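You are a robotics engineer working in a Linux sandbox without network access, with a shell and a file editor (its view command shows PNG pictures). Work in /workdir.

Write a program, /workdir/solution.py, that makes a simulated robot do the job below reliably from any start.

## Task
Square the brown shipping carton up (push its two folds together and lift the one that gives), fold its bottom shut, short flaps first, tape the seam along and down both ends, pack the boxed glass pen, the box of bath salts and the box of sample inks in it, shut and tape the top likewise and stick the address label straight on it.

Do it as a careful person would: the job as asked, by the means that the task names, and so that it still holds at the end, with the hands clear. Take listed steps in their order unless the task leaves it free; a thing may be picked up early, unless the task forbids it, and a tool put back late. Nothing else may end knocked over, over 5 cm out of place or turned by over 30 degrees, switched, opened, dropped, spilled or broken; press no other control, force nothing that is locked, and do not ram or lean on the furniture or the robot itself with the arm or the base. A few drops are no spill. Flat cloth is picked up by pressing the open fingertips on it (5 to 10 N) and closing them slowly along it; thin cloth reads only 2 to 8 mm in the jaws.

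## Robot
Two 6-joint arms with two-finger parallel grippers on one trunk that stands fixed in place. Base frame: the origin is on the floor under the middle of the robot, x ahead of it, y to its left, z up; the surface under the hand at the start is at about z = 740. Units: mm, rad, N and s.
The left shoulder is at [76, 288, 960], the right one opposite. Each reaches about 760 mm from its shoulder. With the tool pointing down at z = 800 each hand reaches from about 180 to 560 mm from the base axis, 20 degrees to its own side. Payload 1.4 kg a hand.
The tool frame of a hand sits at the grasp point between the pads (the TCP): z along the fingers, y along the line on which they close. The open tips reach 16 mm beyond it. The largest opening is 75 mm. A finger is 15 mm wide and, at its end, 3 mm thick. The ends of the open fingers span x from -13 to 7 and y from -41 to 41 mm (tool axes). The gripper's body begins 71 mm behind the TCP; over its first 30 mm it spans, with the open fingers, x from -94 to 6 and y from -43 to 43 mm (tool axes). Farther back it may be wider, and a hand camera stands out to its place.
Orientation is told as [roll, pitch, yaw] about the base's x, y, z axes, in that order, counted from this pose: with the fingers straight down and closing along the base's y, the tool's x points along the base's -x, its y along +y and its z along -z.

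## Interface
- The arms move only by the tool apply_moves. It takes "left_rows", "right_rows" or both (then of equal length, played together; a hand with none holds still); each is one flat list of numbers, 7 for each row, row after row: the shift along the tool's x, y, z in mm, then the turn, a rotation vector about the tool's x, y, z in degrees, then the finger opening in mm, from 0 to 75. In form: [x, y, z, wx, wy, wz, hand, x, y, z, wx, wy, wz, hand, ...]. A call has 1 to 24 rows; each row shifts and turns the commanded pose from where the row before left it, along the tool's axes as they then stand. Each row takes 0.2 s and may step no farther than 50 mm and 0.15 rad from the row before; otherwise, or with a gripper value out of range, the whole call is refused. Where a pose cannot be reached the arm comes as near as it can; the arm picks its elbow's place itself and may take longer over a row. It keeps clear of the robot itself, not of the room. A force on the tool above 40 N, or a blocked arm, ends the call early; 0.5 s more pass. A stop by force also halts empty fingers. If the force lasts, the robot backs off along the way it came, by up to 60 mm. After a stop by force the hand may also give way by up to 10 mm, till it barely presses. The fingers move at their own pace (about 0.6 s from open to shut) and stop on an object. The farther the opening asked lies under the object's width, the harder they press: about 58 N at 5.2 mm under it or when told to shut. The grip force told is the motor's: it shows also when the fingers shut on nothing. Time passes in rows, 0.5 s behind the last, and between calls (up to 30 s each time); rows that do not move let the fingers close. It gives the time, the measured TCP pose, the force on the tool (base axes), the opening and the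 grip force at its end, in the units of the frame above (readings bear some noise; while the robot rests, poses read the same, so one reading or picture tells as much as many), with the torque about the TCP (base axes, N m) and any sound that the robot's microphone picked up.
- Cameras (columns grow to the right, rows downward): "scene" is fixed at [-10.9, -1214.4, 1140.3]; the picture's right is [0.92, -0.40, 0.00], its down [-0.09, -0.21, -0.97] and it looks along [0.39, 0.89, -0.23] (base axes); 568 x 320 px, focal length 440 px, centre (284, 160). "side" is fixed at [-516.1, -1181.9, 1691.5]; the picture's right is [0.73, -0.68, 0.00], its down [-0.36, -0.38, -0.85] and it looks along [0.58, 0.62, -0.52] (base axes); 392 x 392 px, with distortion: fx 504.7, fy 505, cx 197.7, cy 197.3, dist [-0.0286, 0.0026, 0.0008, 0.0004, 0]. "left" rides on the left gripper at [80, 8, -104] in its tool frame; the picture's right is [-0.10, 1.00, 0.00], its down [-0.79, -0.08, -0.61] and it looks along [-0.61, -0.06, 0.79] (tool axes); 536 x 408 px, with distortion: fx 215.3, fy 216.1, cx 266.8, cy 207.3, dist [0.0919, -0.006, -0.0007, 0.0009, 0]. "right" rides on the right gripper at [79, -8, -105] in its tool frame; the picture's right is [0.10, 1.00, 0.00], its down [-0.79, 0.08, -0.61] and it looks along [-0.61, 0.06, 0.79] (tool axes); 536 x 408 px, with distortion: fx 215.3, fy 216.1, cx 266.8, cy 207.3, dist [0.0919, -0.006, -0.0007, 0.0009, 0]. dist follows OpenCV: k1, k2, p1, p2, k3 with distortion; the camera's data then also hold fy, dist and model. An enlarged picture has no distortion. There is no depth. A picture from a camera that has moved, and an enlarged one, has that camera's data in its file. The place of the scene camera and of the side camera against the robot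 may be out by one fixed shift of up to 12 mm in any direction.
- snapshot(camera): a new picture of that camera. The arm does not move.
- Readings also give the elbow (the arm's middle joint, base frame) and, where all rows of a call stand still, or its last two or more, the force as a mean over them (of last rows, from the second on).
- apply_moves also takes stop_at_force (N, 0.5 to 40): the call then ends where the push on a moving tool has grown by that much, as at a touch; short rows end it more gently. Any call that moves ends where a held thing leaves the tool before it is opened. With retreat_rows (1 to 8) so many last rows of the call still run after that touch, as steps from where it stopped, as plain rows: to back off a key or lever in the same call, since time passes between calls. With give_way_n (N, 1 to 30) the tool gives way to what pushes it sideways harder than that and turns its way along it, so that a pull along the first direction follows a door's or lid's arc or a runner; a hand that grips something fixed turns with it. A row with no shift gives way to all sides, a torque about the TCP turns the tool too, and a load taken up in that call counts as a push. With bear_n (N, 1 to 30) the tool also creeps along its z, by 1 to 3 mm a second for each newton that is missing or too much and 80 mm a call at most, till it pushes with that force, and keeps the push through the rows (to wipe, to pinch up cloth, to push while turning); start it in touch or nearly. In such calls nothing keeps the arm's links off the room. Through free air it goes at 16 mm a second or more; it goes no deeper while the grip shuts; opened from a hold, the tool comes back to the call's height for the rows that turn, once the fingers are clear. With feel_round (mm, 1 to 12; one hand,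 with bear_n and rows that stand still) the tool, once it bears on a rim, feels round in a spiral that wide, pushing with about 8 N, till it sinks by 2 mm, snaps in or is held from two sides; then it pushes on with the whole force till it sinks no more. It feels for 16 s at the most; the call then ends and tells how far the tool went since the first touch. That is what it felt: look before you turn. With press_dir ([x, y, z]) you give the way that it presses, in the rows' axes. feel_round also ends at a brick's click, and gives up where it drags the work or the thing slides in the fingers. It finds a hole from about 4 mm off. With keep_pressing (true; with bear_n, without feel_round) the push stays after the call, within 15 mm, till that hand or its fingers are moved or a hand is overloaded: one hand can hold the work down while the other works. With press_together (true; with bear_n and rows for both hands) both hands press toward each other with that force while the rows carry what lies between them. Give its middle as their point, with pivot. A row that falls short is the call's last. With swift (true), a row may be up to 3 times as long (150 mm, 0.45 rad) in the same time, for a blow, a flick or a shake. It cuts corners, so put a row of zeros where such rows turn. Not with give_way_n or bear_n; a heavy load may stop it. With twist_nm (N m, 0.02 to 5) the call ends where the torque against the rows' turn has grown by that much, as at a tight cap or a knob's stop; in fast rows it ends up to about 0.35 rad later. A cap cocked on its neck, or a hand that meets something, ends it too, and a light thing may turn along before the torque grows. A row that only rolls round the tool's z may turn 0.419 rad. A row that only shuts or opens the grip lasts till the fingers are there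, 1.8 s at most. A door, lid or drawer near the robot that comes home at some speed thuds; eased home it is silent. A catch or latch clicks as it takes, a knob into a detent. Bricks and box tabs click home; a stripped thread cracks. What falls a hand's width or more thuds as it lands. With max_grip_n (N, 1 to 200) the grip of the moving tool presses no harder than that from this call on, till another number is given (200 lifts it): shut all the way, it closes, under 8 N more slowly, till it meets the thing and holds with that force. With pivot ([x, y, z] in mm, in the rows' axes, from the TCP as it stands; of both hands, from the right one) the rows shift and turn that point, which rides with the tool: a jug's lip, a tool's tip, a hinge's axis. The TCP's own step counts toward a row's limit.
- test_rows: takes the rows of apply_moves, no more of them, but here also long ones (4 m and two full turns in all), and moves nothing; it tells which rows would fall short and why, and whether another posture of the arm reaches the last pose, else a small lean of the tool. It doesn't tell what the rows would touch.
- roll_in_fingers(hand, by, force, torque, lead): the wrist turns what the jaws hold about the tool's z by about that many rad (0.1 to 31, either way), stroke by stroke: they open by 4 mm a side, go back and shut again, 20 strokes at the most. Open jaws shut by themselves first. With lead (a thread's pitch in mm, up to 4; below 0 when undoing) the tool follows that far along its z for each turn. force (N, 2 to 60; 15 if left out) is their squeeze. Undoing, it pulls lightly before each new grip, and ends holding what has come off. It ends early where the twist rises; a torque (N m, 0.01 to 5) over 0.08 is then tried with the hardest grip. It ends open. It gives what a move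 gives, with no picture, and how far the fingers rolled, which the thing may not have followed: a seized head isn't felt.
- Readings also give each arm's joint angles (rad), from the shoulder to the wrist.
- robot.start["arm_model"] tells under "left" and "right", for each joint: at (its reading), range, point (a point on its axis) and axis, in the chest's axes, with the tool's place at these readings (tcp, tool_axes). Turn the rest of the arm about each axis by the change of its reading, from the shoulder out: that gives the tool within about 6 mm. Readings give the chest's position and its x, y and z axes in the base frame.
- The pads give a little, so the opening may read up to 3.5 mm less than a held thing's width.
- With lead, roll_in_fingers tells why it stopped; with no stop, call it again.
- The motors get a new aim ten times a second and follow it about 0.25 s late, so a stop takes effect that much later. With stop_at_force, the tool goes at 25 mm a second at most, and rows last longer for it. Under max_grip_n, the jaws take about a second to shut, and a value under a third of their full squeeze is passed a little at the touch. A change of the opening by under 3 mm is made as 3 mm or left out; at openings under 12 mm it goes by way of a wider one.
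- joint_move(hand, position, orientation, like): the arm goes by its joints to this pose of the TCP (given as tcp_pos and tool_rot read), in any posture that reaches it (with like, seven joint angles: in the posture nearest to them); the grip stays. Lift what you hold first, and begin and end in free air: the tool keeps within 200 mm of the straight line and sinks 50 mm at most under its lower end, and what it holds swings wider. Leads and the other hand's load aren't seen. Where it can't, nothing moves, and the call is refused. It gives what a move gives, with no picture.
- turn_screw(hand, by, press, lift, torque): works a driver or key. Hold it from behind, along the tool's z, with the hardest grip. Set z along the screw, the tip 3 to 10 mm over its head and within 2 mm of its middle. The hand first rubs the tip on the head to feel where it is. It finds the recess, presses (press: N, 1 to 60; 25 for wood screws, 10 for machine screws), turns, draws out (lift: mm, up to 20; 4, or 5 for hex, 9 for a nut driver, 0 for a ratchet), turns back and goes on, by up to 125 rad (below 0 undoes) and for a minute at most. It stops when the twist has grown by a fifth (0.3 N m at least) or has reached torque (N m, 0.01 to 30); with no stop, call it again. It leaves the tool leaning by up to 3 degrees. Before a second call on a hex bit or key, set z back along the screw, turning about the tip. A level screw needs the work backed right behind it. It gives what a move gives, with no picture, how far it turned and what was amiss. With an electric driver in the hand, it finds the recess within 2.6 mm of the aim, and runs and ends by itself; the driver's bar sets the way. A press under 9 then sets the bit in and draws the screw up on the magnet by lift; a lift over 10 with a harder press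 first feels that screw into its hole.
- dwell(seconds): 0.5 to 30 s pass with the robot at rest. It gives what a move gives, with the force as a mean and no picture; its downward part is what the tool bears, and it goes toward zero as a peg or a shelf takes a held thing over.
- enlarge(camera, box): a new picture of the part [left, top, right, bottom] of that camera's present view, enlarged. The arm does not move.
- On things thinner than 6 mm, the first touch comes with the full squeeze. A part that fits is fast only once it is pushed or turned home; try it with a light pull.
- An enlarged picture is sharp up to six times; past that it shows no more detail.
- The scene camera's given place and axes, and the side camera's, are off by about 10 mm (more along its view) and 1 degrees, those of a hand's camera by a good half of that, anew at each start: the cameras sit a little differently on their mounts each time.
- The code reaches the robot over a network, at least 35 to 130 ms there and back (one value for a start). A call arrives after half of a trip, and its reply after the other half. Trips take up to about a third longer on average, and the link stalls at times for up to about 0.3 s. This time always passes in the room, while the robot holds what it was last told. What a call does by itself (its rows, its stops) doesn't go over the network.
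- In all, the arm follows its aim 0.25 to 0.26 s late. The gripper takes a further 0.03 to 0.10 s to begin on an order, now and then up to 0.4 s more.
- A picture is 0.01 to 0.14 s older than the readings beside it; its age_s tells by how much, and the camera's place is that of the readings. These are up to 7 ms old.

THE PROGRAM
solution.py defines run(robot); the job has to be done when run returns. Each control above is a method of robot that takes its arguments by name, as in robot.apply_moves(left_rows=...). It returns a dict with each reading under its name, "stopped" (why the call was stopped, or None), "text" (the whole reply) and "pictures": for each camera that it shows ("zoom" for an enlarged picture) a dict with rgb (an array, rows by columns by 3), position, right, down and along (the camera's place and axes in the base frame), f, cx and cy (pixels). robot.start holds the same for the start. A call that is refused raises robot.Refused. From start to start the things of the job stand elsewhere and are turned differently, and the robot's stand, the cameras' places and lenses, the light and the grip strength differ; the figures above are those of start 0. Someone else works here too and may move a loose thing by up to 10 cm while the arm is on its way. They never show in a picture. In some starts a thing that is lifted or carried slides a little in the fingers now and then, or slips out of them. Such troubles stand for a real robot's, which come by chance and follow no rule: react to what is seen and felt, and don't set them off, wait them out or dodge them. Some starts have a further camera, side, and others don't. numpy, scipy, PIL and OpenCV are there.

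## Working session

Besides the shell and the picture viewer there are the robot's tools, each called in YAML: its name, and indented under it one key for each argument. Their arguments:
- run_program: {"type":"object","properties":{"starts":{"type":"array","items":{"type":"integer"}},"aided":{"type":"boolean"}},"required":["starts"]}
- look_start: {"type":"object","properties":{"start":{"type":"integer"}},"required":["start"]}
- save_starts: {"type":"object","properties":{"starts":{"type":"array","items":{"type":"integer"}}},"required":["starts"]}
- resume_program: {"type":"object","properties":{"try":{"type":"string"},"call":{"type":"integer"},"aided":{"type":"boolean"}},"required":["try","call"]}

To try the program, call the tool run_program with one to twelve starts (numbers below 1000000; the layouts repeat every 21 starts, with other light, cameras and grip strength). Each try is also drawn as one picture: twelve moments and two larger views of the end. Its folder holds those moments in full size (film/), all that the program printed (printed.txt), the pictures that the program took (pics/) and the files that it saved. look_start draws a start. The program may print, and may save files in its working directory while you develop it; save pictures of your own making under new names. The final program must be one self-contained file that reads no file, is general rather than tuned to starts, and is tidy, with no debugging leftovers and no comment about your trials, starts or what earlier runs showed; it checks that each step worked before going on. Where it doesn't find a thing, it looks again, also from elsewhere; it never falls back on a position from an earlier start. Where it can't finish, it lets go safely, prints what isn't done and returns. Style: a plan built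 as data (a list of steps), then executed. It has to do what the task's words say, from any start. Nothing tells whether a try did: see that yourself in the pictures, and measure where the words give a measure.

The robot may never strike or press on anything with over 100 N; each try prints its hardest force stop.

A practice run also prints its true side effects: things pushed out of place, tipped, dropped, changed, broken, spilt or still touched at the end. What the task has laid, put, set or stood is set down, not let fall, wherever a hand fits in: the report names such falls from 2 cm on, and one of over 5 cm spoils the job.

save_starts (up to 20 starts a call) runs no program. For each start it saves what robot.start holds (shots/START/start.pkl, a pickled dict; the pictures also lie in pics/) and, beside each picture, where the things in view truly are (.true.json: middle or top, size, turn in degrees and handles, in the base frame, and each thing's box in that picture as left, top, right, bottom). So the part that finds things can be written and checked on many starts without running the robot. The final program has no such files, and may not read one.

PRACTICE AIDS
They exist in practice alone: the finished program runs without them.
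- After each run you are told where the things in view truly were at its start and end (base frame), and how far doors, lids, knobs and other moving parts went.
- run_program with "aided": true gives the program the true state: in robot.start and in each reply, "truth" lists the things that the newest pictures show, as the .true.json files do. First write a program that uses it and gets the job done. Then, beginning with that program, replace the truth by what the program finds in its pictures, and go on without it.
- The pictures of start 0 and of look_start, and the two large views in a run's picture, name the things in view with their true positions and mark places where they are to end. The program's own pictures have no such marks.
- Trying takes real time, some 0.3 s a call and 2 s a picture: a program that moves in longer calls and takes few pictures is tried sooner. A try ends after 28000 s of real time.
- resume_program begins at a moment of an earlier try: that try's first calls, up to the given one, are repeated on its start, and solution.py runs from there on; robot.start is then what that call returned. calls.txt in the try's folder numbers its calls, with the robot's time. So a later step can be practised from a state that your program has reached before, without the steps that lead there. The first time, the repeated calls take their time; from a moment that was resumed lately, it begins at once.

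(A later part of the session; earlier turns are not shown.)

```bash
cd /workdir && cat src/job.py
```

```text
# ----------------------------------------------------------------------------------------------------------------------
# The job
# ----------------------------------------------------------------------------------------------------------------------

TAPING_GRASPS = [gun_grasp(True, lean) for lean in (-12, -6, 0)]
GUN_CHOICES = {(False, 30): 0, (False, 22): 0.5, (False, 14): 2, (False, 6): 5, (True, -12): 0, (True, -24): 0.3, (True, 0): 0.3, (True, 10): 2,
               (False, 35): 3, (False, 30, 10): 3, (False, 35, 12): 6, (False, 35, 20): 10, (False, 38, 26): 16, (False, 35, -12): 6}
GUN_GRASPS = [gun_grasp(*choice) for choice in GUN_CHOICES], list(GUN_CHOICES.values())
IDEAL_SITES = {SIDE: (410, -200, -5), BOTTOM: (430, -170, 3), TOP: (450, -165, 3)}
SLANTS = (40, 33)                                                 # by how much the carton may be turned for taping
SHIFTS = np.array(sorted(np.mgrid[-120:121:15, -165:76:15, 0:1].reshape(3, -1).T, key=lambda shift: np.hypot(shift[0], 1.3 * shift[1])))
TURNED_SHIFTS = (SHIFTS[:, None] + np.outer([0, -8, 8], Z)).reshape(-1, 3)
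UNSEEN = [Box(pose(), [0, -1100, 0], [1200, 500, TABLE + 80]), Box(pose(), [-300, 420, 0], [1200, 600, 2000]),
          Box(pose([550, 0, TABLE], rot(Y, 22)), [0, -650, 0], [300, 20, 310])]           # kept clear of till the room is known


LEANING, CREASED = 4.5, 40                                        # the angles from which a flap counts as leaning in, and as creased
NO_ROOM = "there is no room to work in"


def shut(carton):
    return carton.folded(WALLS, carton.up, 90)


def roomiest(sites, suits, leeways=(9, 4, 0)):
    """The first of these sites that suits even if the carton misses it by as much as may be."""
    misses = np.array([[1, 0.6, -0.25], [1, 0.6, 0.25], [-1, -0.6, 0]])
    suiting = tee(filter(suits, sites), len(leeways))
    return first((site for leeway, sites in zip(leeways, suiting) for site in sites if all(map(suits, site + leeway * misses))), NO_ROOM)


class Job:
    """For each step, a method that does it and one that tells whether it is done."""

    def __init__(self, robot):
        rig = self.rig = Rig(robot)
        self.calibration, self.sight, self.hands = Calibration(rig), Sight(rig), Handling(rig)
        self.carrying = Carrying(rig, self.sight)
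        self.packing, self.taping, self.labelling = Packing(rig, self.carrying), Taping(rig, self.hands), Labelling(rig, self.hands)
        self.goods = {thing.name: thing for thing in (boxed("pen", "purple", [200, 44, 33], 1.0), boxed("bath salts", "yellow", [100, 55, 40], 2.0),
                                                      boxed("inks", "teal", [80, 52, 45], 1.5))}
        self.gun, self.label = Gun(), Label()
        self.sites, self.slants = {}, {}                           # where the carton is squared and each end closed, how it is taped
        self.stands, self.landings = {}, {}                        # where it can be tumbled, where it shall be when an end has come up
        self.moved, self.packed, self.attempt = set(), set(), 0
        self.label_laid = self.label_pressed = False
        rig.obstacles["unseen"] = UNSEEN

    def see_carton(self):
        """The carton, looked at anew if it has been touched."""
        hands = self.hands
        if hands.guesses:
            hands.place_carton(self.sight.find_carton(hands.guesses, hands.bent))
            hands.guesses = []
        return hands.carton

    # Getting to know the place

    def find_mounts(self):
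        for arm in self.rig.arms:
            if not arm.mounted and not arm.find_mount(self.rig.look(arm)):
                arm.find_mount(self.sight.scan(arm.name, (250, 600), (-400, 100)))

    def mounts_found(self):
        return all(arm.mounted for arm in self.rig.arms)

    def calibrate(self):
        rig, calibration = self.rig, self.calibration
        for arm in (rig.right, rig.left):
            calibration.add(rig.look(arm))
        for arm in (rig.right, rig.left):
            rig.park(rig.other(arm))
            for _ in range(14):
                if calibration.count(arm) >= 8:
                    break
                view = calibration.next_view(arm) if calibration.views else None
                if view is None:
                    calibration.add(self.sight.scan(arm.name, (250, 700), (-500, 50)))
                else:
                    rig.travel(arm, view)
                    calibration.add(rig.look(arm))

    def calibrated(self):
        return all(self.calibration.count(arm) >= 7 for arm in self.rig.arms)

    def survey(self):
        sight = self.sight
        pictures = self.calibration.pictures() + [sight.scan(*area) for area in AREAS[:4]]
        carton = lying_carton(self.calibration.carton, 2)
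        sight.table = table = find_table(pictures, carton.corners()[:, 0].min())
        self.rig.obstacles["room"] = room_boxes(table, first([find_board(pictures, table)], "the board with the instructions is not found"))
        for thing in [self.label, self.gun, *self.goods.values()]:
            sight.search(thing, pictures)
        self.hands.place_carton(carton)
        self.calibration.views.clear()
        del self.rig.obstacles["unseen"]

    def surveyed(self):
        return self.hands.carton is not None

    # Making room

    def plan_taping(self, carton, grasps=TAPING_GRASPS):
        for grasp in grasps:
            with self.rig.right.supposing(**load_of(self.gun, grasp), grip=self.gun.width), self.rig.without(self.gun.name):
                strip = self.taping.plan(shut(carton), grasp)
            if strip:
                return strip
        return None

    def plan_closing(self, carton):
        """How to fold the long flaps, where the seam can be taped as well; or None."""
        return self.plan_taping(carton) and self.hands.plan_folding(carton.folded(SHORT_WALLS, carton.up, 90), LONG_FOLD)

    def suits_lying(self, carton):
        """Whether the carton can be squared and stood up from where it lies."""
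        hands = self.hands
        return (self.sight.on_table(carton.frame[:3, 3], 70) and hands.plan_bending(carton, raising(2))
                and hands.plan_bending(carton, overbending(64)) and self.plan_tumble(carton, BOTTOM, 3))

    def suits_closing(self, carton, slant, leeway):
        """Whether the standing carton can be closed at its site, also if it stands a little nearer or farther."""
        hands, slanted = self.hands, [carton.at([carton.site[0] + off, carton.site[1], slant]) for off in (0, -leeway, leeway)]
        return (self.sight.on_table(carton.frame[:3, 3], 90) and hands.has_room([carton, *slanted], 10) and all(map(self.plan_taping, slanted))
                and hands.plan_push(carton, slanted[0]) and hands.plan_folding(carton, SHORT_FOLD) and self.plan_closing(slanted[0]))

    def suits_tipping(self, carton):
        """Whether the carton, with its bottom shut and uppermost, can be laid on its side from where it stands."""
        return self.sight.on_table(carton.frame[:3, 3], 65) and self.plan_tumble(carton, TOP, 1)

    def suits_turning(self, carton):
        """Whether the carton, with its bottom shut, can be stood upright from where it lies."""
        return self.plan_turn(carton, [carton.at(carton.site, TOP)])

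    def handover_spots(self, thing):
        """Places where a box may be set down for the right hand, and how awkward they are for it."""
        spots = np.array([thing.lying(x, y, yaw) for x in range(240, 541, 20) for y in range(-40, 181, 20) for yaw in range(0, 360, 15)])
        spots = spots[self.carrying.room_at(thing, spots) > 10]
        return spots, self.carrying.rate(self.rig.right, thing, spots, packing_grasps(thing)).min(axis=1)

    def suits_packing(self, carton, spots):
        """Whether the right hand can pack the carton at its site, with so many places beside it to take each box from."""
        with self.rig.without(carton=carton.boxes()):
            return self.sight.on_table(carton.frame[:3, 3], 85) and self.hands.has_room([carton], 10) and all(
                (self.handover_spots(thing)[1] < 10).sum() >= spots and self.packing.plan(carton, thing, packing_grasps(thing)[0])
                for thing in self.goods.values())

    def choose_sites(self):
        """Chooses where the carton shall lie and stand, as if the gun and the goods were out of the way."""
        tube, sites, stands = Carton(np.eye(4)), self.sites, self.stands
        tray = tube.folded(WALLS, BOTTOM, 90)
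        with self.rig.without(self.gun.name, *self.goods):
            for up, carton in ((TOP, tray), (BOTTOM, tube)):
                choices = ((site, slant, leeway) for leeway in (12, 0) for site in IDEAL_SITES[up] + SHIFTS for slant in SLANTS)
                sites[up], self.slants[up], _ = first((c for c in choices if self.suits_closing(carton.at(c[0], up), *c[1:])), NO_ROOM)
            choices = (site for spots in (14, 2) for site in sites[TOP] + SHIFTS[:90] if self.suits_packing(tray.at(site, TOP), spots))
            self.landings = {BOTTOM: sites[BOTTOM], TOP: first(choices, NO_ROOM)}
            stands[TOP] = roomiest(self.landings[TOP] + TURNED_SHIFTS, lambda site: self.suits_turning(tray.at(site, SIDE)))
            stands[BOTTOM] = roomiest(sites[BOTTOM] + TURNED_SHIFTS, lambda site: self.suits_tipping(tray.at(site, BOTTOM)))
            sites[SIDE] = roomiest(IDEAL_SITES[SIDE] + TURNED_SHIFTS[:300], lambda site: self.suits_lying(tube.at(site, SIDE)), (16, 9, 4, 0))

    def sites_chosen(self):
        return SIDE in self.sites

    def crowding(self, thing, frames, spare=0):
        """For frames of a thing, by how many mm it reaches into the space that the hands need round the carton, with some to spare."""
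        frames, balls, (xs, ys, _) = np.reshape(frames, (-1, 4, 4)), thing.balls(), np.transpose([*self.sites.values(), *self.stands.values(), *self.landings.values()])
        space = Box(pose(), [-500, ys.min() - 330, 0], [xs.max() + 180, ys.max() + 300, 2000])
        centres = balls[:, :3] @ frames[:, :3, :3].transpose(0, 2, 1) + frames[:, None, :3, 3]
        return np.maximum((balls[:, 3] + spare - space.distance(centres)).max(axis=1), 0)

    def crowding_goods(self):
        return [thing for thing in self.goods.values() if thing.name not in self.moved and self.crowding(thing, thing.frame) > 0]

    def move_goods(self, thing, spots, costs, dragging):
        """The left hand takes a box to the best of these spots. Tells whether it can."""
        choices = np.array([(flipped, lean, roll) for flipped in (0, 1) for lean in range(-40, 41, 10) for roll in (0, -8, 8, -15, 15)])
        grasps, awkward = [box_grasp(thing, *choice) for choice in choices], np.abs(choices) ** [1, 1, 3] @ [0, 0.05, 0.007]
        if dragging and (self.carrying.rate(self.rig.left, thing, thing.frame, grasps) + awkward).min() > 12:
            self.carrying.drag(self.rig.left, thing, grasps, awkward)
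        return self.carrying.move(self.rig.left, thing, grasps, awkward, spots, costs)

    def clear_goods(self):
        while self.crowding_goods():
            for dragging, thing in product((False, True), sorted(self.crowding_goods(), key=lambda thing: -thing.frame[1, 3])):
                spots = np.array([thing.lying(x, y, yaw) for x in range(240, 661, 30) for y in range(100, 431, 25) for yaw in range(0, 360, 30)])
                if self.move_goods(thing, spots, self.crowding(thing, spots) / 3 - spots[:, 1, 3] / 60 + thing.span(spots, X) / 60, dragging):
                    self.moved.add(thing.name)
                    break
            else:
                raise Trouble("the goods cannot be moved out of the way")

    def goods_clear(self):
        return not self.crowding_goods()

    def lay_gun_ready(self):
        """Lays the gun out of the way and so that the right hand can take it in the grasp for taping."""
        gun, right = self.gun, self.rig.right
        spots = np.array([gun.lying(x, y, yaw) for x in range(300, 661, 30) for y in range(-800, -439, 30) for yaw in range(0, 360, 12)])
        costs = self.carrying.rate(right, gun, spots, TAPING_GRASPS).max(axis=1) + self.crowding(gun, spots) / 3 + self.crowding(gun, spots, 80) / 20
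        if not self.carrying.move(right, gun, *GUN_GRASPS, spots, costs):
            raise Trouble("the tape gun cannot be laid ready")
        self.moved.add(gun.name)

    def gun_ready(self):
        gun = self.gun
        within_reach = np.isfinite(self.carrying.rate(self.rig.right, gun, gun.frame, TAPING_GRASPS)).all()
        return within_reach and (gun.name in self.moved or not self.crowding(gun, gun.frame))

    def return_gun(self):
        spots = [nudged(self.gun.home, [x, y, yaw]) for x in (0, -12, 12) for y in (0, -12, 12) for yaw in (0, -8, 8)]
        costs = np.array([sum(gap(spot, self.gun.home)) for spot in spots])
        if not self.carrying.move(self.rig.right, self.gun, *GUN_GRASPS, spots, costs):
            raise Trouble("the tape gun cannot be put back")

    def gun_returned(self):
        return self.gun.home is None or np.less(gap(self.gun.frame, self.gun.home), (28, 15)).all()

    # Squaring the carton, and turning it

    def slide(self):
        self.hands.expect(self.hands.carton)
        carton = self.see_carton()
        goal = lying_carton(bed_of(carton.copy(corner=90).at(self.sites[SIDE])), carton.corner)
        self.hands.slide(first([self.hands.plan_slide(carton, goal)], "the hands cannot slide the carton"))

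    def slid(self):
        carton = self.see_carton()
        near = np.less(gap(bed_of(carton), bed_of(carton.copy(corner=90).at(self.sites[SIDE]))), np.multiply([20, 6], 1 + self.attempt / 2)).all()
        return near and (self.attempt > 2 or self.suits_lying(lying_carton(bed_of(carton), 90)))

    def bend(self, phases):
        carton = self.see_carton()
        self.hands.bend(first([self.hands.plan_bending(carton, phases(carton.corner))], "the hands cannot reach the carton's folds"))

    def open_up(self):
        if self.see_carton().corner < 8 and not self.slid():
            self.slide()
        self.bend(raising)

    def opened_up(self):
        return self.see_carton().corner > 50

    def square(self):
        self.bend(overbending if self.opened_up() else raising)

    def squared(self):
        return self.see_carton().corner > 85

    def slanted(self, end):
        return np.r_[self.sites[end][:2], self.slants[end]]

    def bring_nearer(self, site):
        """Pushes the standing carton toward a site or, where no push helps, carries it there."""
        def remoteness(carton):
            return np.linalg.norm((carton.site - site) * [1, 1, 2])

        hands, carton = self.hands, self.hands.carton
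        goals = [carton.at(site + shift) for shift in SHIFTS[:13]]
        pushes = filter(None, (hands.plan_push(carton, goal) for goal in goals))
        push = next((push for push in pushes if remoteness(push.stages[-1]) < 0.85 * remoteness(carton)), None)
        if push:
            hands.push(push)
        else:
            hands.tumble(first((hands.plan_tumble(carton, goal) for goal in goals), "the hands cannot move the carton"))

    def arrange(self, planner, site):
        """Brings the standing carton to a site, or near it to where the planner has a plan for it, and gives that plan."""
        def suits(site):
            there = carton.at(site)
            with self.rig.without(carton=there.boxes()):
                return self.sight.on_table(there.frame[:3, 3], 80) and self.hands.has_room([there]) and planner(there)

        for attempt in range(7):
            carton = self.see_carton()
            near = (np.abs(carton.site - site) < np.multiply([20, 20, 7], 1 + attempt / 3 + self.attempt / 2)).all()
            plan = near and planner(carton)
            if plan:
                return plan
            if near or not suits(site):
                site = roomiest(site + TURNED_SHIFTS, suits, (8, 0))
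            self.bring_nearer(site)
        raise Trouble("the carton does not come to where the hands can work on it")

    def plan_turn(self, carton, goals):
        """How to tumble the carton so that it lands as the first of these goals that it can, or None."""
        return next(filter(None, (self.hands.plan_tumble(carton, goal) for goal in goals if self.sight.on_table(goal.frame[:3, 3], 85))), None)

    def plan_tumble(self, carton, toward, choices=13):
        """How to give the carton the next quarter turn toward having an end uppermost, or None."""
        stand, landing = self.stands[toward], self.landings[toward]
        if carton.up == SIDE:
            sites = [*np.linspace(landing, stand, int(np.linalg.norm(landing - stand) / 20), False), *stand + SHIFTS[:choices]]
            goals = (carton.at(site, toward) for site in sites)
        else:
            goals = (goal for site in stand + SHIFTS[:choices] for goal in [carton.at(site, SIDE)] if toward == BOTTOM or self.suits_turning(goal))
        return self.plan_turn(carton, goals)

    def turn_over(self, up):
        """Tumbles the carton by quarter turns till this end of it is uppermost."""
        for _ in range(2):
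            carton, planner = self.see_carton(), partial(self.plan_tumble, toward=up)
            if carton.up == SIDE and not self.squared():
                self.square()
            elif carton.up == SIDE:
                shapes = carton, carton.copy(corner=90)
                on_the_spot = (self.plan_turn(shape, (shape.at(site, up) for site in carton.site + TURNED_SHIFTS[:90])) for shape in shapes)
                self.hands.tumble(first(chain(map(planner, shapes), on_the_spot), "the hands cannot turn the carton over"))
            elif carton.up != up:
                self.hands.tumble(self.arrange(planner, self.stands[carton.up]))

    def turned_over(self, up):
        return self.see_carton().up == up

    # Closing an end

    def flap_angles(self, walls, end):
        return [self.see_carton().flaps[wall, end] for wall in walls]

    def fold_short_flaps(self, end):
        """Long flaps that lean in catch the short ones while these stand upright, and are then bent out first."""
        def fold(creasing):
            return self.hands.fold(self.arrange(partial(self.hands.plan_folding, creasing=creasing), self.sites[end]))

        def upright():
            return min(self.flap_angles(SHORT_WALLS, end)) < LEANING * 3

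        caught = self.attempt < 2 and upright() and max(self.flap_angles(LONG_WALLS, end)) > LEANING
        if caught or (not fold(SHORT_FOLD) and upright()):
            fold(SPREADING)

    def short_flaps_folded(self, end):
        return min(self.flap_angles(SHORT_WALLS, end)) > 82

    def fold_long_flaps(self, end):
        folded = self.hands.fold(self.arrange(self.plan_closing, self.slanted(end)))
        if not folded and max(self.flap_angles(LONG_WALLS, end)) < CREASED / 2:
            self.fold_short_flaps(end)

    def long_flaps_folded(self, end):
        return min(self.flap_angles(LONG_WALLS, end)) > CREASED

    def tape(self, end):
        rig, gun = self.rig, self.gun
        if not self.long_flaps_folded(end):
            self.fold_long_flaps(end)
        if not self.gun_ready():
            self.lay_gun_ready()
        self.carrying.take(rig.right, gun, self.arrange(self.plan_taping, self.slanted(end)).grasp)
        for _ in range(2):
            self.carrying.regard(rig.right)
            strip = first([self.plan_taping(self.hands.carton, [gun.grasp])], "the gun cannot be drawn over the carton")
            rig.travel(rig.right, strip.start)
        self.taping.tape(strip, shut(self.hands.carton))
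        self.carrying.set_down(rig.right, gun.frame)

    def taped(self, end):
        if min(self.flap_angles(LONG_WALLS, end)) > 80:
            if self.sight.taped(self.hands.carton, lenient=self.attempt > 1):
                return True
            self.hands.expect(self.hands.carton.folded(LONG_WALLS, end, SET * 90))
        return False

    # Packing and labelling

    def pack(self, name):
        thing, right, carrying = self.goods[name], self.rig.right, self.carrying
        grasps = packing_grasps(thing)
        self.arrange(partial(self.packing.plan, thing=thing, grasp=grasps[0]), self.landings[TOP])
        if carrying.rate(right, thing, thing.frame, grasps).min() > 10:
            if not self.move_goods(thing, *self.handover_spots(thing), True):
                raise Trouble(f"the left hand cannot pass the {name} to the right one")
        carrying.take(right, thing, grasps[carrying.rate(right, thing, thing.frame, grasps).argmin()])
        self.packing.lower(self.hands.carton, thing)
        self.hands.expect(self.hands.carton)
        if self.sight.inside(right, thing, self.hands.carton):
            self.packed.add(name)
        else:
            self.sight.search(thing)

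    def is_packed(self, name):
        return name in self.packed

    def stick_label(self):
        rig, label, labelling = self.rig, self.label, self.labelling
        if self.label_laid and self.label_on_carton() is None:
            self.sight.search(label)
            self.label_laid = self.label_pressed = False
        if not self.label_laid:
            self.arrange(partial(labelling.plan, label=label.frame), self.slanted(TOP))
            rig.park(rig.right)
            self.sight.inspect(rig.left, label)
            plan = first([labelling.plan(self.hands.carton, label.frame)], "the label cannot be reached")
            labelling.take(plan.take)
            self.label_laid = True
            labelling.lay(plan.lay, plan.pin)
        self.hands.expect(self.hands.carton)
        labelling.dab(*first([labelling.plan_dabbing(self.hands.carton)], "the label cannot be pressed on"))
        self.label_pressed = True

    def label_on_carton(self):
        """By how many degrees the label on the carton is askew, or None where it isn't seen there."""
        spot = seam_of(self.see_carton()) @ LABEL_SPOT
        for arm, elevations in product(self.rig.arms[::-1], ((60, 88), (40, 65))):
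            frame = found_near(self.label, [self.rig.watch(arm, self.label.marks(spot)[0].corners(), (180, 260), elevations)], spot, 30)
            self.note("label seen", frame is not None and gap(frame, spot))
            if frame is not None:
                return gap(frame, spot)[1]
        return None

    def labelled(self):
        askew = self.label_on_carton() if self.label_pressed else None
        return askew is not None and askew < 10

    def let_go(self):
        self.carrying.recover()

    def hands_empty(self):
        return not self.carrying.loads

    def clear_hands(self):
        for arm in self.rig.arms:
            self.rig.park(arm)

    def hands_clear(self):
        return all(np.abs(arm.q - PARKED[arm.name]).max() < 0.3 for arm in self.rig.arms)


Step = namedtuple("Step", "name do done arguments", defaults=[()])
TRIES = 5


def closing(name, end):
    return [Step(f"fold the short flaps of the {name}", Job.fold_short_flaps, Job.short_flaps_folded, [end]),
            Step(f"fold the long flaps of the {name}", Job.fold_long_flaps, Job.long_flaps_folded, [end]),
            Step(f"tape the {name}", Job.tape, Job.taped, [end])]


TIDYING = [Step("set down what the hands hold", Job.let_go, Job.hands_empty),
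           Step("put the tape gun back", Job.return_gun, Job.gun_returned),
           Step("take the hands clear", Job.clear_hands, Job.hands_clear)]
PLAN = [Step("find how the cameras sit on the hands", Job.find_mounts, Job.mounts_found),
        Step("find the carton and calibrate the arms on it", Job.calibrate, Job.calibrated),
        Step("find the table and the things on it", Job.survey, Job.surveyed),
        Step("choose where to work", Job.choose_sites, Job.sites_chosen),
        Step("move the goods out of the way", Job.clear_goods, Job.goods_clear),
        Step("lay the tape gun ready", Job.lay_gun_ready, Job.gun_ready),
        Step("slide the flat carton to its site", Job.slide, Job.slid),
        Step("push the carton's folds together", Job.open_up, Job.opened_up),
        Step("square the carton", Job.square, Job.squared),
        Step("stand the carton bottom up", Job.turn_over, Job.turned_over, [BOTTOM]),
        *closing("bottom", BOTTOM),
        Step("stand the carton upright", Job.turn_over, Job.turned_over, [TOP]),
        *(Step(f"pack the {name}", Job.pack, Job.is_packed, [name]) for name in SEATS),
        *closing("top", TOP),
        Step("stick the label on", Job.stick_label, Job.labelled)]


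def work(job, step):
    """Does a step until its check is passed. Tells whether it was."""
    troubled, job.rig.wariness = False, 0.0
    for attempt in range(TRIES + 1):
        try:
            if troubled:
                job.carrying.recover()
            job.attempt, job.rig.squeeze, troubled = attempt, 1.5 * attempt * troubled, False
            if step.done(job, *step.arguments):
                return True
            if attempt < TRIES:
                step.do(job, *step.arguments)
        except Exception as trouble:
            print(f"{step.name}: {trouble}")
            troubled = True
    return False


def run(robot):
    job, undone = Job(robot), list(PLAN)
    while undone and work(job, undone[0]):
        undone.pop(0)
    undone += [step for step in TIDYING if not work(job, step)]
    print("Not done: " + "; ".join(step.name for step in undone) if undone else "Done.")
```

```bash
cd /workdir && sed -n 880,1000p runs/105_start209/log.txt | cut -c1-200
```

```text
(no output)
```

```bash
cd /workdir && sed -n 445,520p runs/105_start201/log.txt | cut -c1-220
```

```text
(no output)
```

```bash
cd /workdir && wc -l runs/105_*/log.txt && cat tools/lg.sh && grep -n "taped" runs/105_start209/log.txt; grep -n "PRINT" runs/105_start201/log.txt | cut -c1-100
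```

```text
   455 runs/105_start200/log.txt
   431 runs/105_start201/log.txt
   426 runs/105_start207/log.txt
   487 runs/105_start209/log.txt
   516 runs/105_start211/log.txt
   421 runs/105_start213/log.txt
  2736 total
#!/bin/bash
# lg.sh RUNGLOB FROMSTEP [lines]: log lines from a step on
for d in /workdir/runs/$1; do echo "== $(basename $d)"; sed -n "/STEP $2 /,\$p" $d/log.txt | grep -v "CHECKP\|end True" | sed 's/\[0,0,0,0\]/-/g; s/  */ /g; s/up-\?0.00/u0/' | uniq -f2 | cut -c1-${W:-170} | head -${3:-40}; done
206:423 769s   taped True
416:895 1494s   taped False
453:986 1640s   taped True
22:69 169s PRINT move the goods out of the way: the bath salts no longer lies as the grasp needs it 
220:466 806s PRINT stand the carton upright: there is no room to work in @ turn_over>arrange>roomies
221:471 841s PRINT stand the carton upright: there is no room to work in @ turn_over>arrange>roomies
227:493 918s PRINT stand the carton upright: the hands cannot turn the carton over @ turn_over>first
431:982 1675s PRINT Done.
```

```bash
cd /workdir && sed -n 385,456p runs/105_start209/log.txt | cut -c1-230
```

```text
828 1385s   grasp tape gun [-1.   0.8 -0.1] [-0.   0.4  0.2] w 21.8 true-old [ 0.8  0.  -2.9] 91
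833 1393s   . arrived l[ 0.6  0.1 -0.1] r[ 4.5  1.3 10.7] | [450.6, -162.4, 41.3] up1.00 c89.5 [90,90,90,90] [53,88,53,90]
836 1398s   . roller [138.5, -52.0, 90.0, 0.0, 0.0] [143.9, 7.7, -43.9] l[-6.7  2.8 -6.3] r[3.7 1.9 9.4] | [451.0, -162.0, 41.1] up1.00 c89.5 [90,90,90,90] [90,90,90,90]
840 1402s   . roller [130.5, -52.0, 90.0, 0.0, 0.0] [136.3, 4.3, -46.2] l[-5.7  1.5 -5.4] r[ 3.3 -0.6  6.7] | [451.0, -162.0, 41.1] up1.00 c89.5 [90,90,90,90] [90,90,90,90]
841 1404s   >>  ['heard: rip']
841 1404s   . roller [130.5, -44.0, 90.0, -5.0, 0.0] [125.0, 3.8, -42.8] l[-5.7  1.5 -5.4] r[0.1 4.3 0.8] | [451.0, -162.0, 41.1] up1.00 c89.5 [90,90,90,90] [90,90,90,90]
842 1406s   >>  ['heard: rip']
842 1406s   . roller [130.5, -14.0, 90.0, -5.0, 0.0] [125.3, 4.0, -11.5] l[-5.7  1.5 -5.4] r[-1.   4.6  2.5] | [451.0, -162.0, 41.1] up1.00 c89.5 [90,90,90,90] [90,90,90,90]
843 1407s   . roller [130.5, -4.0, 90.0, -5.0, 0.0] [124.5, 3.3, 1.2] l[-5.7  1.5 -5.4] r[-1.3  4.5  5.1] | [451.0, -162.0, 41.1] up1.00 c89.5 [90,90,90,90] [90,90,90,90]
844 1408s   >>  ['heard: rip']
844 1408s   . roller [130.5, 0.0, 90.0, -5.0, 0.0] [117.1, 6.4, 8.6] l[-5.7  1.5 -5.4] r[-2.2  9.6  7.8] | [451.0, -162.0, 41.1] up1.00 c89.5 [90,90,90,90] [90,90,90,90]
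845 1411s   >>  ['heard: rip, rip']
845 1411s   . roller [50.0, 12.0, 70.0, -0.9, -6.0] [44.8, 1.2, 11.4] l[-5.7  1.5 -5.4] r[-2.1  2.   0. ] | [451.0, -162.0, 41.1] up1.00 c89.5 [90,90,90,90] [90,90,90,90]
849 1422s   >>  ['heard: rip, rip, rip, rip']
849 1422s   . roller [-100.0, 12.0, 36.0, -0.9, -6.0] [-108.3, 4.3, 10.5] l[-0.3  0.1 -0.9] r[-3.4  4.2  1.9] | [451.0, -162.0, 41.1] up1.00 c89.5 [90,90,90,90] [90,90,90,90]
854 1429s   . arrived l[ 0.3 -1.3  2.4] r[-3.7  4.7  2.2] | [451.0, -162.0, 41.1] up1.00 c89.5 [90,90,90,90] [90,90,90,90]
855 1431s   . braced l[-3.9  4.  -6.9] r[-3.7  4.7  2.2] | [451.0, -162.0, 41.1] up1.00 c89.5 [90,90,90,90] [90,90,90,90]
856 1432s   . roller [-108.0, 12.0, 36.0, -1.8, -4.5] [-131.8, 6.7, 0.4] l[-4.3  3.9 -7.8] r[-9.2 10.8 -2.2] | [451.0, -162.0, 41.1] up1.00 c89.5 [90,90,90,90] [90,90,90,90]
857 1434s   . roller [-130.5, -8.0, 36.0, 1.0, 0.0] [-133.0, 2.6, -6.5] l[-4.3  3.9 -7.8] r[0.4 0.  4.4] | [451.0, -162.0, 41.1] up1.00 c89.5 [90,90,90,90] [90,90,90,90]
858 1436s   >>  ['heard: rip']
858 1436s   . roller [-130.5, -18.0, 36.0, 5.0, 0.0] [-129.7, 2.2, -12.2] l[-4.3  3.9 -7.8] r[ 2.1 -0.8  7.1] | [451.0, -162.0, 41.1] up1.00 c89.5 [90,90,90,90] [90,90,90,90]
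859 1438s   >>  ['heard: rip']
859 1438s   . roller [-130.5, -48.0, 36.0, 5.0, 0.0] [-128.7, 0.8, -45.2] l[-4.3  3.9 -7.8] r[ 1.8 -2.3  4. ] | [451.0, -162.0, 41.1] up1.00 c89.5 [90,90,90,90] [90,90,90,90]
860 1439s   . roller [-130.5, -48.0, 46.0, 3.0, 0.0] [-130.9, 4.6, -43.9] l[-4.1  3.8 -6.7] r[2.1 0.8 5.3] | [451.0, -162.0, 41.1] up1.00 c89.5 [90,90,90,90] [90,90,90,90]
861 1440s   >>  ['heard: snap']
861 1440s   . roller [-132.4, -48.0, 52.0, 3.0, 0.0] [-132.3, 5.8, -42.0] l[-4.1  3.8 -6.7] r[0.7 1.8 6.1] | [451.0, -162.1, 41.1] up1.00 c89.5 [90,90,90,90] [90,90,90,90]
862 1442s   . roller [-140.4, -48.0, 52.0, 0.0, 0.0] [-144.3, 5.8, -43.3] l[-4.3  3.6 -6.6] r[-0.1  2.4  6.4] | [451.0, -162.1, 41.1] up1.00 c89.5 [90,90,90,90] [90,90,90,90]
869 1458s   grasp tape gun [-0.1  0.1 -1.3] [-0.  -1.   0.1] w 21.8 true-old [-1.1  4.5 -4.1] 2
877 1466s   relook 1 tape gun [ 380.1 -682.3] 24 err [ 1.6 -4.8  3.6] 0.6 tilt 0 
881 1473s   seen [452.3, -164.4, 41.4] up1.00 c89.9 [90,90,90,90] [90,90,90,90] cpu1
881 1473s   true [451.0, -162.2, 41.2] up1.00 c89.5 [90,90,90,90] [90,90,90,90] 
895 1494s   taped False
899 1500s   seen [452.2, -161.5, 41.0] up1.00 c89.8 [90,90,90,90] [90,90,90,90] cpu1
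899 1500s   true [451.0, -162.2, 41.2] up1.00 c89.5 [90,90,90,90] [90,90,90,90] 
906 1515s   relook 1 tape gun [ 378.7 -682.4] 24 err [ 0.2 -4.3  3. ] 0.4 tilt 0 
916 1525s   grasp0 tape gun [-0.8 -0.2 -2.4] [ 0.  -2.1 -0.4] w 21.8 true-old [-2.4  4.8 -1.6] 0
918 1526s   grasp tape gun [ 0.1  0.2 -2.8] [ 0.  -2.  -0.1] w 21.8 true-old [-4.1  4.6 -3.1] 1
921 1534s   grasp tape gun [-1.3  0.6 -1.3] [-0.1 -0.9  0.1] w 21.8 true-old [-0.2  0.6 -0.9] 90
927 1543s   . arrived l[-3.6  0.2  0.1] r[ 3.2  2.1 10. ] | [451.0, -162.2, 41.2] up1.00 c89.5 [90,90,90,90] [90,90,90,90]
930 1548s   . roller [138.5, -52.0, 90.0, 0.0, 0.0] [144.0, 4.9, -44.2] l[-15.1  13.4  -6. ] r[ 1.8 -0.2  9. ] | [451.2, -162.2, 41.3] up1.00 c89.5 [90,90,90,90] [90,90,90,90]
933 1552s   . roller [130.5, -52.0, 90.0, 0.0, 0.0] [136.9, 5.4, -44.4] l[-15.6  12.8  -6.8] r[ 3.6 -0.7  8.7] | [451.2, -162.2, 41.3] up1.00 c89.5 [90,90,90,90] [90,90,90,90]
934 1554s   >>  ['heard: rip']
934 1554s   . roller [130.5, -44.0, 90.0, -5.0, 0.0] [126.6, 3.4, -42.3] l[-15.5  12.8  -6.3] r[0.2 2.8 1.5] | [451.2, -162.2, 41.3] up1.00 c89.5 [90,90,90,90] [90,90,90,90]
935 1556s   >>  ['heard: rip']
935 1556s   . roller [130.5, -14.0, 90.0, -5.0, 0.0] [127.7, 3.2, -10.4] l[-15.5  12.8  -6.3] r[0.8 2.3 3.5] | [451.2, -162.2, 41.3] up1.00 c89.5 [90,90,90,90] [90,90,90,90]
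936 1556s   >>  ['heard: rip']
936 1556s   . roller [130.5, -4.0, 90.0, -5.0, 0.0] [112.6, 7.6, 10.1] l[-15.5  12.8  -6.3] r[-4.  11.9 13.2] | [451.2, -162.2, 41.3] up1.00 c89.5 [90,90,90,90] [90,90,90,90]
937 1560s   >>  ['heard: rip']
937 1560s   . roller [50.0, 12.0, 70.0, -0.9, -6.0] [43.3, -0.2, 10.2] l[-15.5  12.8  -6.3] r[-1.9  2.4 -1.3] | [451.2, -162.2, 41.3] up1.00 c89.5 [90,90,90,90] [90,90,90,90]
941 1570s   >>  ['heard: rip, rip, rip, rip']
941 1570s   . roller [-100.0, 12.0, 36.0, -0.9, -6.0] [-108.3, 6.5, 9.8] l[-1.7 -0.4 -0.5] r[-0.7  4.3  2.7] | [451.2, -162.2, 41.3] up1.00 c89.5 [90,90,90,90] [90,90,90,90]
946 1577s   . arrived l[-0.8 -0.4 -1.5] r[-0.7  4.3  1.7] | [451.2, -162.2, 41.3] up1.00 c89.5 [90,90,90,90] [90,90,90,90]
947 1580s   . braced l[-3.1  2.9 -7.3] r[-0.7  4.4  1.9] | [451.2, -162.2, 41.3] up1.00 c89.5 [90,90,90,90] [90,90,90,90]
948 1581s   . roller [-108.0, 12.0, 36.0, -1.8, -4.5] [-130.5, 6.4, -4.8] l[-3.1  3.8 -7.8] r[-6.1 10.2 -6.7] | [451.2, -162.2, 41.3] up1.00 c89.5 [90,90,90,90] [90,90,90,90]
949 1582s   . roller [-130.5, -8.0, 36.0, 1.0, 0.0] [-129.8, 0.7, -4.8] l[-2.7  3.6 -7.1] r[ 1.7 -2.   5.1] | [451.2, -162.2, 41.3] up1.00 c89.5 [90,90,90,90] [90,90,90,90]
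950 1584s   . roller [-130.5, -14.0, 36.0, 1.0, 0.0] [-130.2, 1.6, -9.0] l[-2.7  3.6 -7.1] r[ 1.8 -2.6  8. ] | [451.2, -162.2, 41.3] up1.00 c89.5 [90,90,90,90] [90,90,90,90]
951 1586s   >>  ['heard: rip']
951 1586s   . roller [-130.5, -24.0, 36.0, 5.0, 0.0] [-126.2, 0.7, -18.9] l[-2.7  3.6 -7.1] r[ 4.  -3.5  6. ] | [451.2, -162.2, 41.3] up1.00 c89.5 [90,90,90,90] [90,90,90,90]
952 1587s   >>  ['heard: rip']
952 1587s   . roller [-130.5, -48.0, 36.0, 5.0, 0.0] [-126.5, 0.5, -42.0] l[-2.7  3.6 -7.1] r[ 3.5 -3.6  7. ] | [451.2, -162.2, 41.3] up1.00 c89.5 [90,90,90,90] [90,90,90,90]
953 1589s   . roller [-130.5, -48.0, 46.0, 3.0, 0.0] [-127.6, 3.7, -41.5] l[-2.7  3.6 -7.1] r[ 3.7 -0.7  6.7] | [451.2, -162.2, 41.3] up1.00 c89.5 [90,90,90,90] [90,90,90,90]
954 1590s   >>  ['heard: snap']
954 1590s   . roller [-132.4, -48.0, 52.0, 3.0, 0.0] [-129.7, 5.6, -41.0] l[-2.7  3.6 -7.1] r[3.6 0.  7.3] | [451.2, -162.2, 41.3] up1.00 c89.5 [90,90,90,90] [90,90,90,90]
955 1591s   . roller [-140.4, -48.0, 52.0, 0.0, 0.0] [-143.0, 5.4, -41.8] l[-2.7  3.5 -7.1] r[1.  1.7 7.8] | [451.2, -162.2, 41.3] up1.00 c89.5 [90,90,90,90] [90,90,90,90]
962 1608s   grasp tape gun [-0.3 -0.3 -1. ] [-0.  -0.7  0.1] w 21.8 true-old [-3.9  3.9 -3.2] 2
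968 1615s   relook 1 tape gun [ 379.5 -683.9] 26 err [-0.7 -5.7  3.4] 0.2 tilt 0 
972 1621s   seen [451.6, -164.3, 41.1] up1.00 c89.6 [90,90,90,90] [90,90,90,90] cpu1
972 1621s   true [451.2, -162.3, 41.2] up1.00 c89.5 [90,90,90,90] [90,90,90,90] 
986 1640s   taped True
986 1640s   end True cpu12
986 1640s CHECKPOINT s20
986 1640s STEP 20 stick the label on
```

```bash
cd /workdir && sed -n 204,245p runs/105_start201/log.txt | cut -c1-260
```

```text
436 759s   true [428.2, -171.5, 41.2] up-1.00 c89.4 [90,90,90,90] [1,0,1,0] 
448 778s   taped True
448 778s   end True cpu4
448 778s CHECKPOINT s13
448 778s STEP 13 stand the carton upright
454 791s   . arrived l[-1.4 -0.4 -0.9] r[-1.4  0.5 -3.9] | [428.2, -171.5, 41.2] up-1.00 c89.4 [90,90,90,90] [1,0,1,0]
455 792s   . borne 0.0 [0.0, 0.0, 0.0] [0.0, 0.0, 0.0] l[ 1.2  1.5 -1.3] r[-1.8 -0.6 -1. ] | [428.2, -171.5, 41.2] up-1.00 c89.4 [90,90,90,90] [1,0,1,0]
456 793s   . borne 0.5 [0.1, -0.1, 0.0] [0.1, -0.1, 0.0] l[ 0.2  0.8 -2.5] r[-1.2 -0.4 -2.3] | [427.7, -170.4, 37.1] up-1.00 c89.4 [90,90,90,90] [1,0,1,0]
457 794s   . borne 1.0 [0.1, -0.2, 0.0] [0.1, -0.2, 0.0] l[ 0.7  1.2 -2.7] r[-0.5 -1.3 -2.1] | [427.7, -170.5, 32.7] up-1.00 c89.4 [90,90,90,90] [1,0,1,0]
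458 795s   . borne 1.5 [0.2, -0.4, 0.0] [0.0, -0.0, 0.0] l[-0.6  0.5 -2.1] r[-0.3 -0.4 -1. ] | [425.6, -171.1, 27.3] up-1.00 c89.4 [90,90,90,90] [1,0,1,0]
459 796s   . borne 2.0 [0.2, -0.5, 0.0] [-0.0, 0.0, 0.0] l[ 0.4 -0.4 -0.7] r[-1.   0.3 -0.8] | [428.7, -169.9, 21.2] up-1.00 c89.4 [90,90,90,90] [1,0,1,0]
460 797s   . borne 2.5 [0.1, -0.4, 0.0] [0.0, -0.1, 0.0] l[-0.   0.  -1.2] r[-0.1 -0.5 -1. ] | [430.7, -169.4, 16.2] up-1.00 c89.4 [90,90,90,90] [1,0,1,0]
461 798s   . borne 3.0 [0.1, -0.5, 0.0] [0.0, -0.0, 0.0] l[-0.1  0.2 -2.7] r[-1.2 -0.2 -0.9] | [429.2, -169.3, 11.4] up-1.00 c89.4 [90,90,90,90] [1,0,1,0]
461 798s   . pushed l[-0.1  0.2 -2.7] r[-1.2 -0.2 -0.9] | [429.2, -169.3, 11.4] up-1.00 c89.4 [90,90,90,90] [1,0,1,0]
466 806s   seen [432.6, -169.6, 12.4] up-1.00 c88.7 [90,90,90,90] [0,1,0,2] cpu1
466 806s   true [429.2, -169.3, 11.4] up-1.00 c89.4 [90,90,90,90] [1,0,1,0] 
466 806s PRINT stand the carton upright: there is no room to work in @ turn_over>arrange>roomiest>first
471 841s PRINT stand the carton upright: there is no room to work in @ turn_over>arrange>roomiest>first
483 892s   . arrived l[-0.3  0.5 -0.2] r[ 0.8 -0.3  2.3] | [429.2, -169.3, 11.4] up-1.00 c89.4 [90,90,90,90] [1,0,1,0]
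485 895s   . clamped l[ 0.6 -3.5 -0.4] r[-1.3  3.9 -1. ] | [429.2, -169.1, 11.3] up-1.00 c89.4 [90,90,90,90] [1,0,1,0]
487 904s   . carried l[-3.3 -2.7 -1. ] r[-1.4  4.2 -2.5] | [431.2, -194.2, 10.3] up-0.00 c89.4 [90,90,90,90] [1,0,1,0]
493 918s   seen [434.4, -194.6, 10.3] up0.00 c89.5 [90,90,90,90] [0,1,1,2] cpu1
493 918s   true [431.8, -194.7, 10.2] up0.00 c89.4 [90,90,90,90] [1,0,1,0] 
493 918s PRINT stand the carton upright: the hands cannot turn the carton over @ turn_over>first
504 946s   . arrived l[ 0.2  0.6 -1.1] r[-0.2 -0.5  0.9] | [431.8, -194.7, 10.2] up0.00 c89.4 [90,90,90,90] [1,0,1,0]
506 949s   . clamped l[ 0.  -2.6 -0.3] r[-0.8  2.5 -1.8] | [432.1, -194.3, 10.2] up0.00 c89.4 [90,90,90,90] [1,0,1,0]
508 959s   . carried l[-6.5 -2.6 -1.2] r[-2.6  3.6 -4.2] | [444.7, -164.2, 2.4] up1.00 c89.4 [90,90,90,90] [1,0,1,0]
514 972s   seen [448.7, -165.7, 2.3] up1.00 c89.7 [90,90,90,90] [1,1,2,1] cpu1
514 972s   true [446.6, -164.6, 2.3] up1.00 c89.4 [90,90,90,90] [1,0,1,0] 
514 972s   end True cpu2572
514 972s CHECKPOINT s14
514 972s STEP 14 pack the pen
520 982s   relook 1 pen [295.9 272.6] 89 err [-3.6 -1.   2.2] -0.3 tilt 0 
526 990s   grasp0 pen [-0.1 -0.3  4.7] [-0.  -0.6 -0.2] w 42.9 true-old [ 0.1  3.6 -1.2] 0
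529 994s   grasp pen [-0.   0.4  0.3] [ 0.   0.7 -0.1] w 42.9 true-old [ 1.2  4.2 -0.6] 0
535 1000s   relook 1 pen [297.4  43.7] 45 err [-7.  -0.8  2. ] 0.4 tilt 0 
541 1010s   relook 1 pen [297.2  45.2] 46 err [-6.1  0.5  0.7] 0.8 tilt 0 
551 1020s   grasp0 pen [-1.2  1.1  2.4] [ 0.  -0.9  0.1] w 42.9 true-old [2.7 5.  0.4] 0
554 1026s   grasp pen [-0.9 -0.2 -0.8] [0.  0.8 0.2] w 42.9 true-old [-1.2  5.7 -0.1] 30
557 1032s   . lowered l[-2.3  3.8 -2.2] r[-2.1  0.4 -0.9] | [446.5, -164.6, 2.3] up1.00 c89.4 [90,90,90,90] [1,0,1,0]
562 1040s   inside pen True [-4.2 43.3 16.9] 1 0
562 1040s   end True cpu4
```

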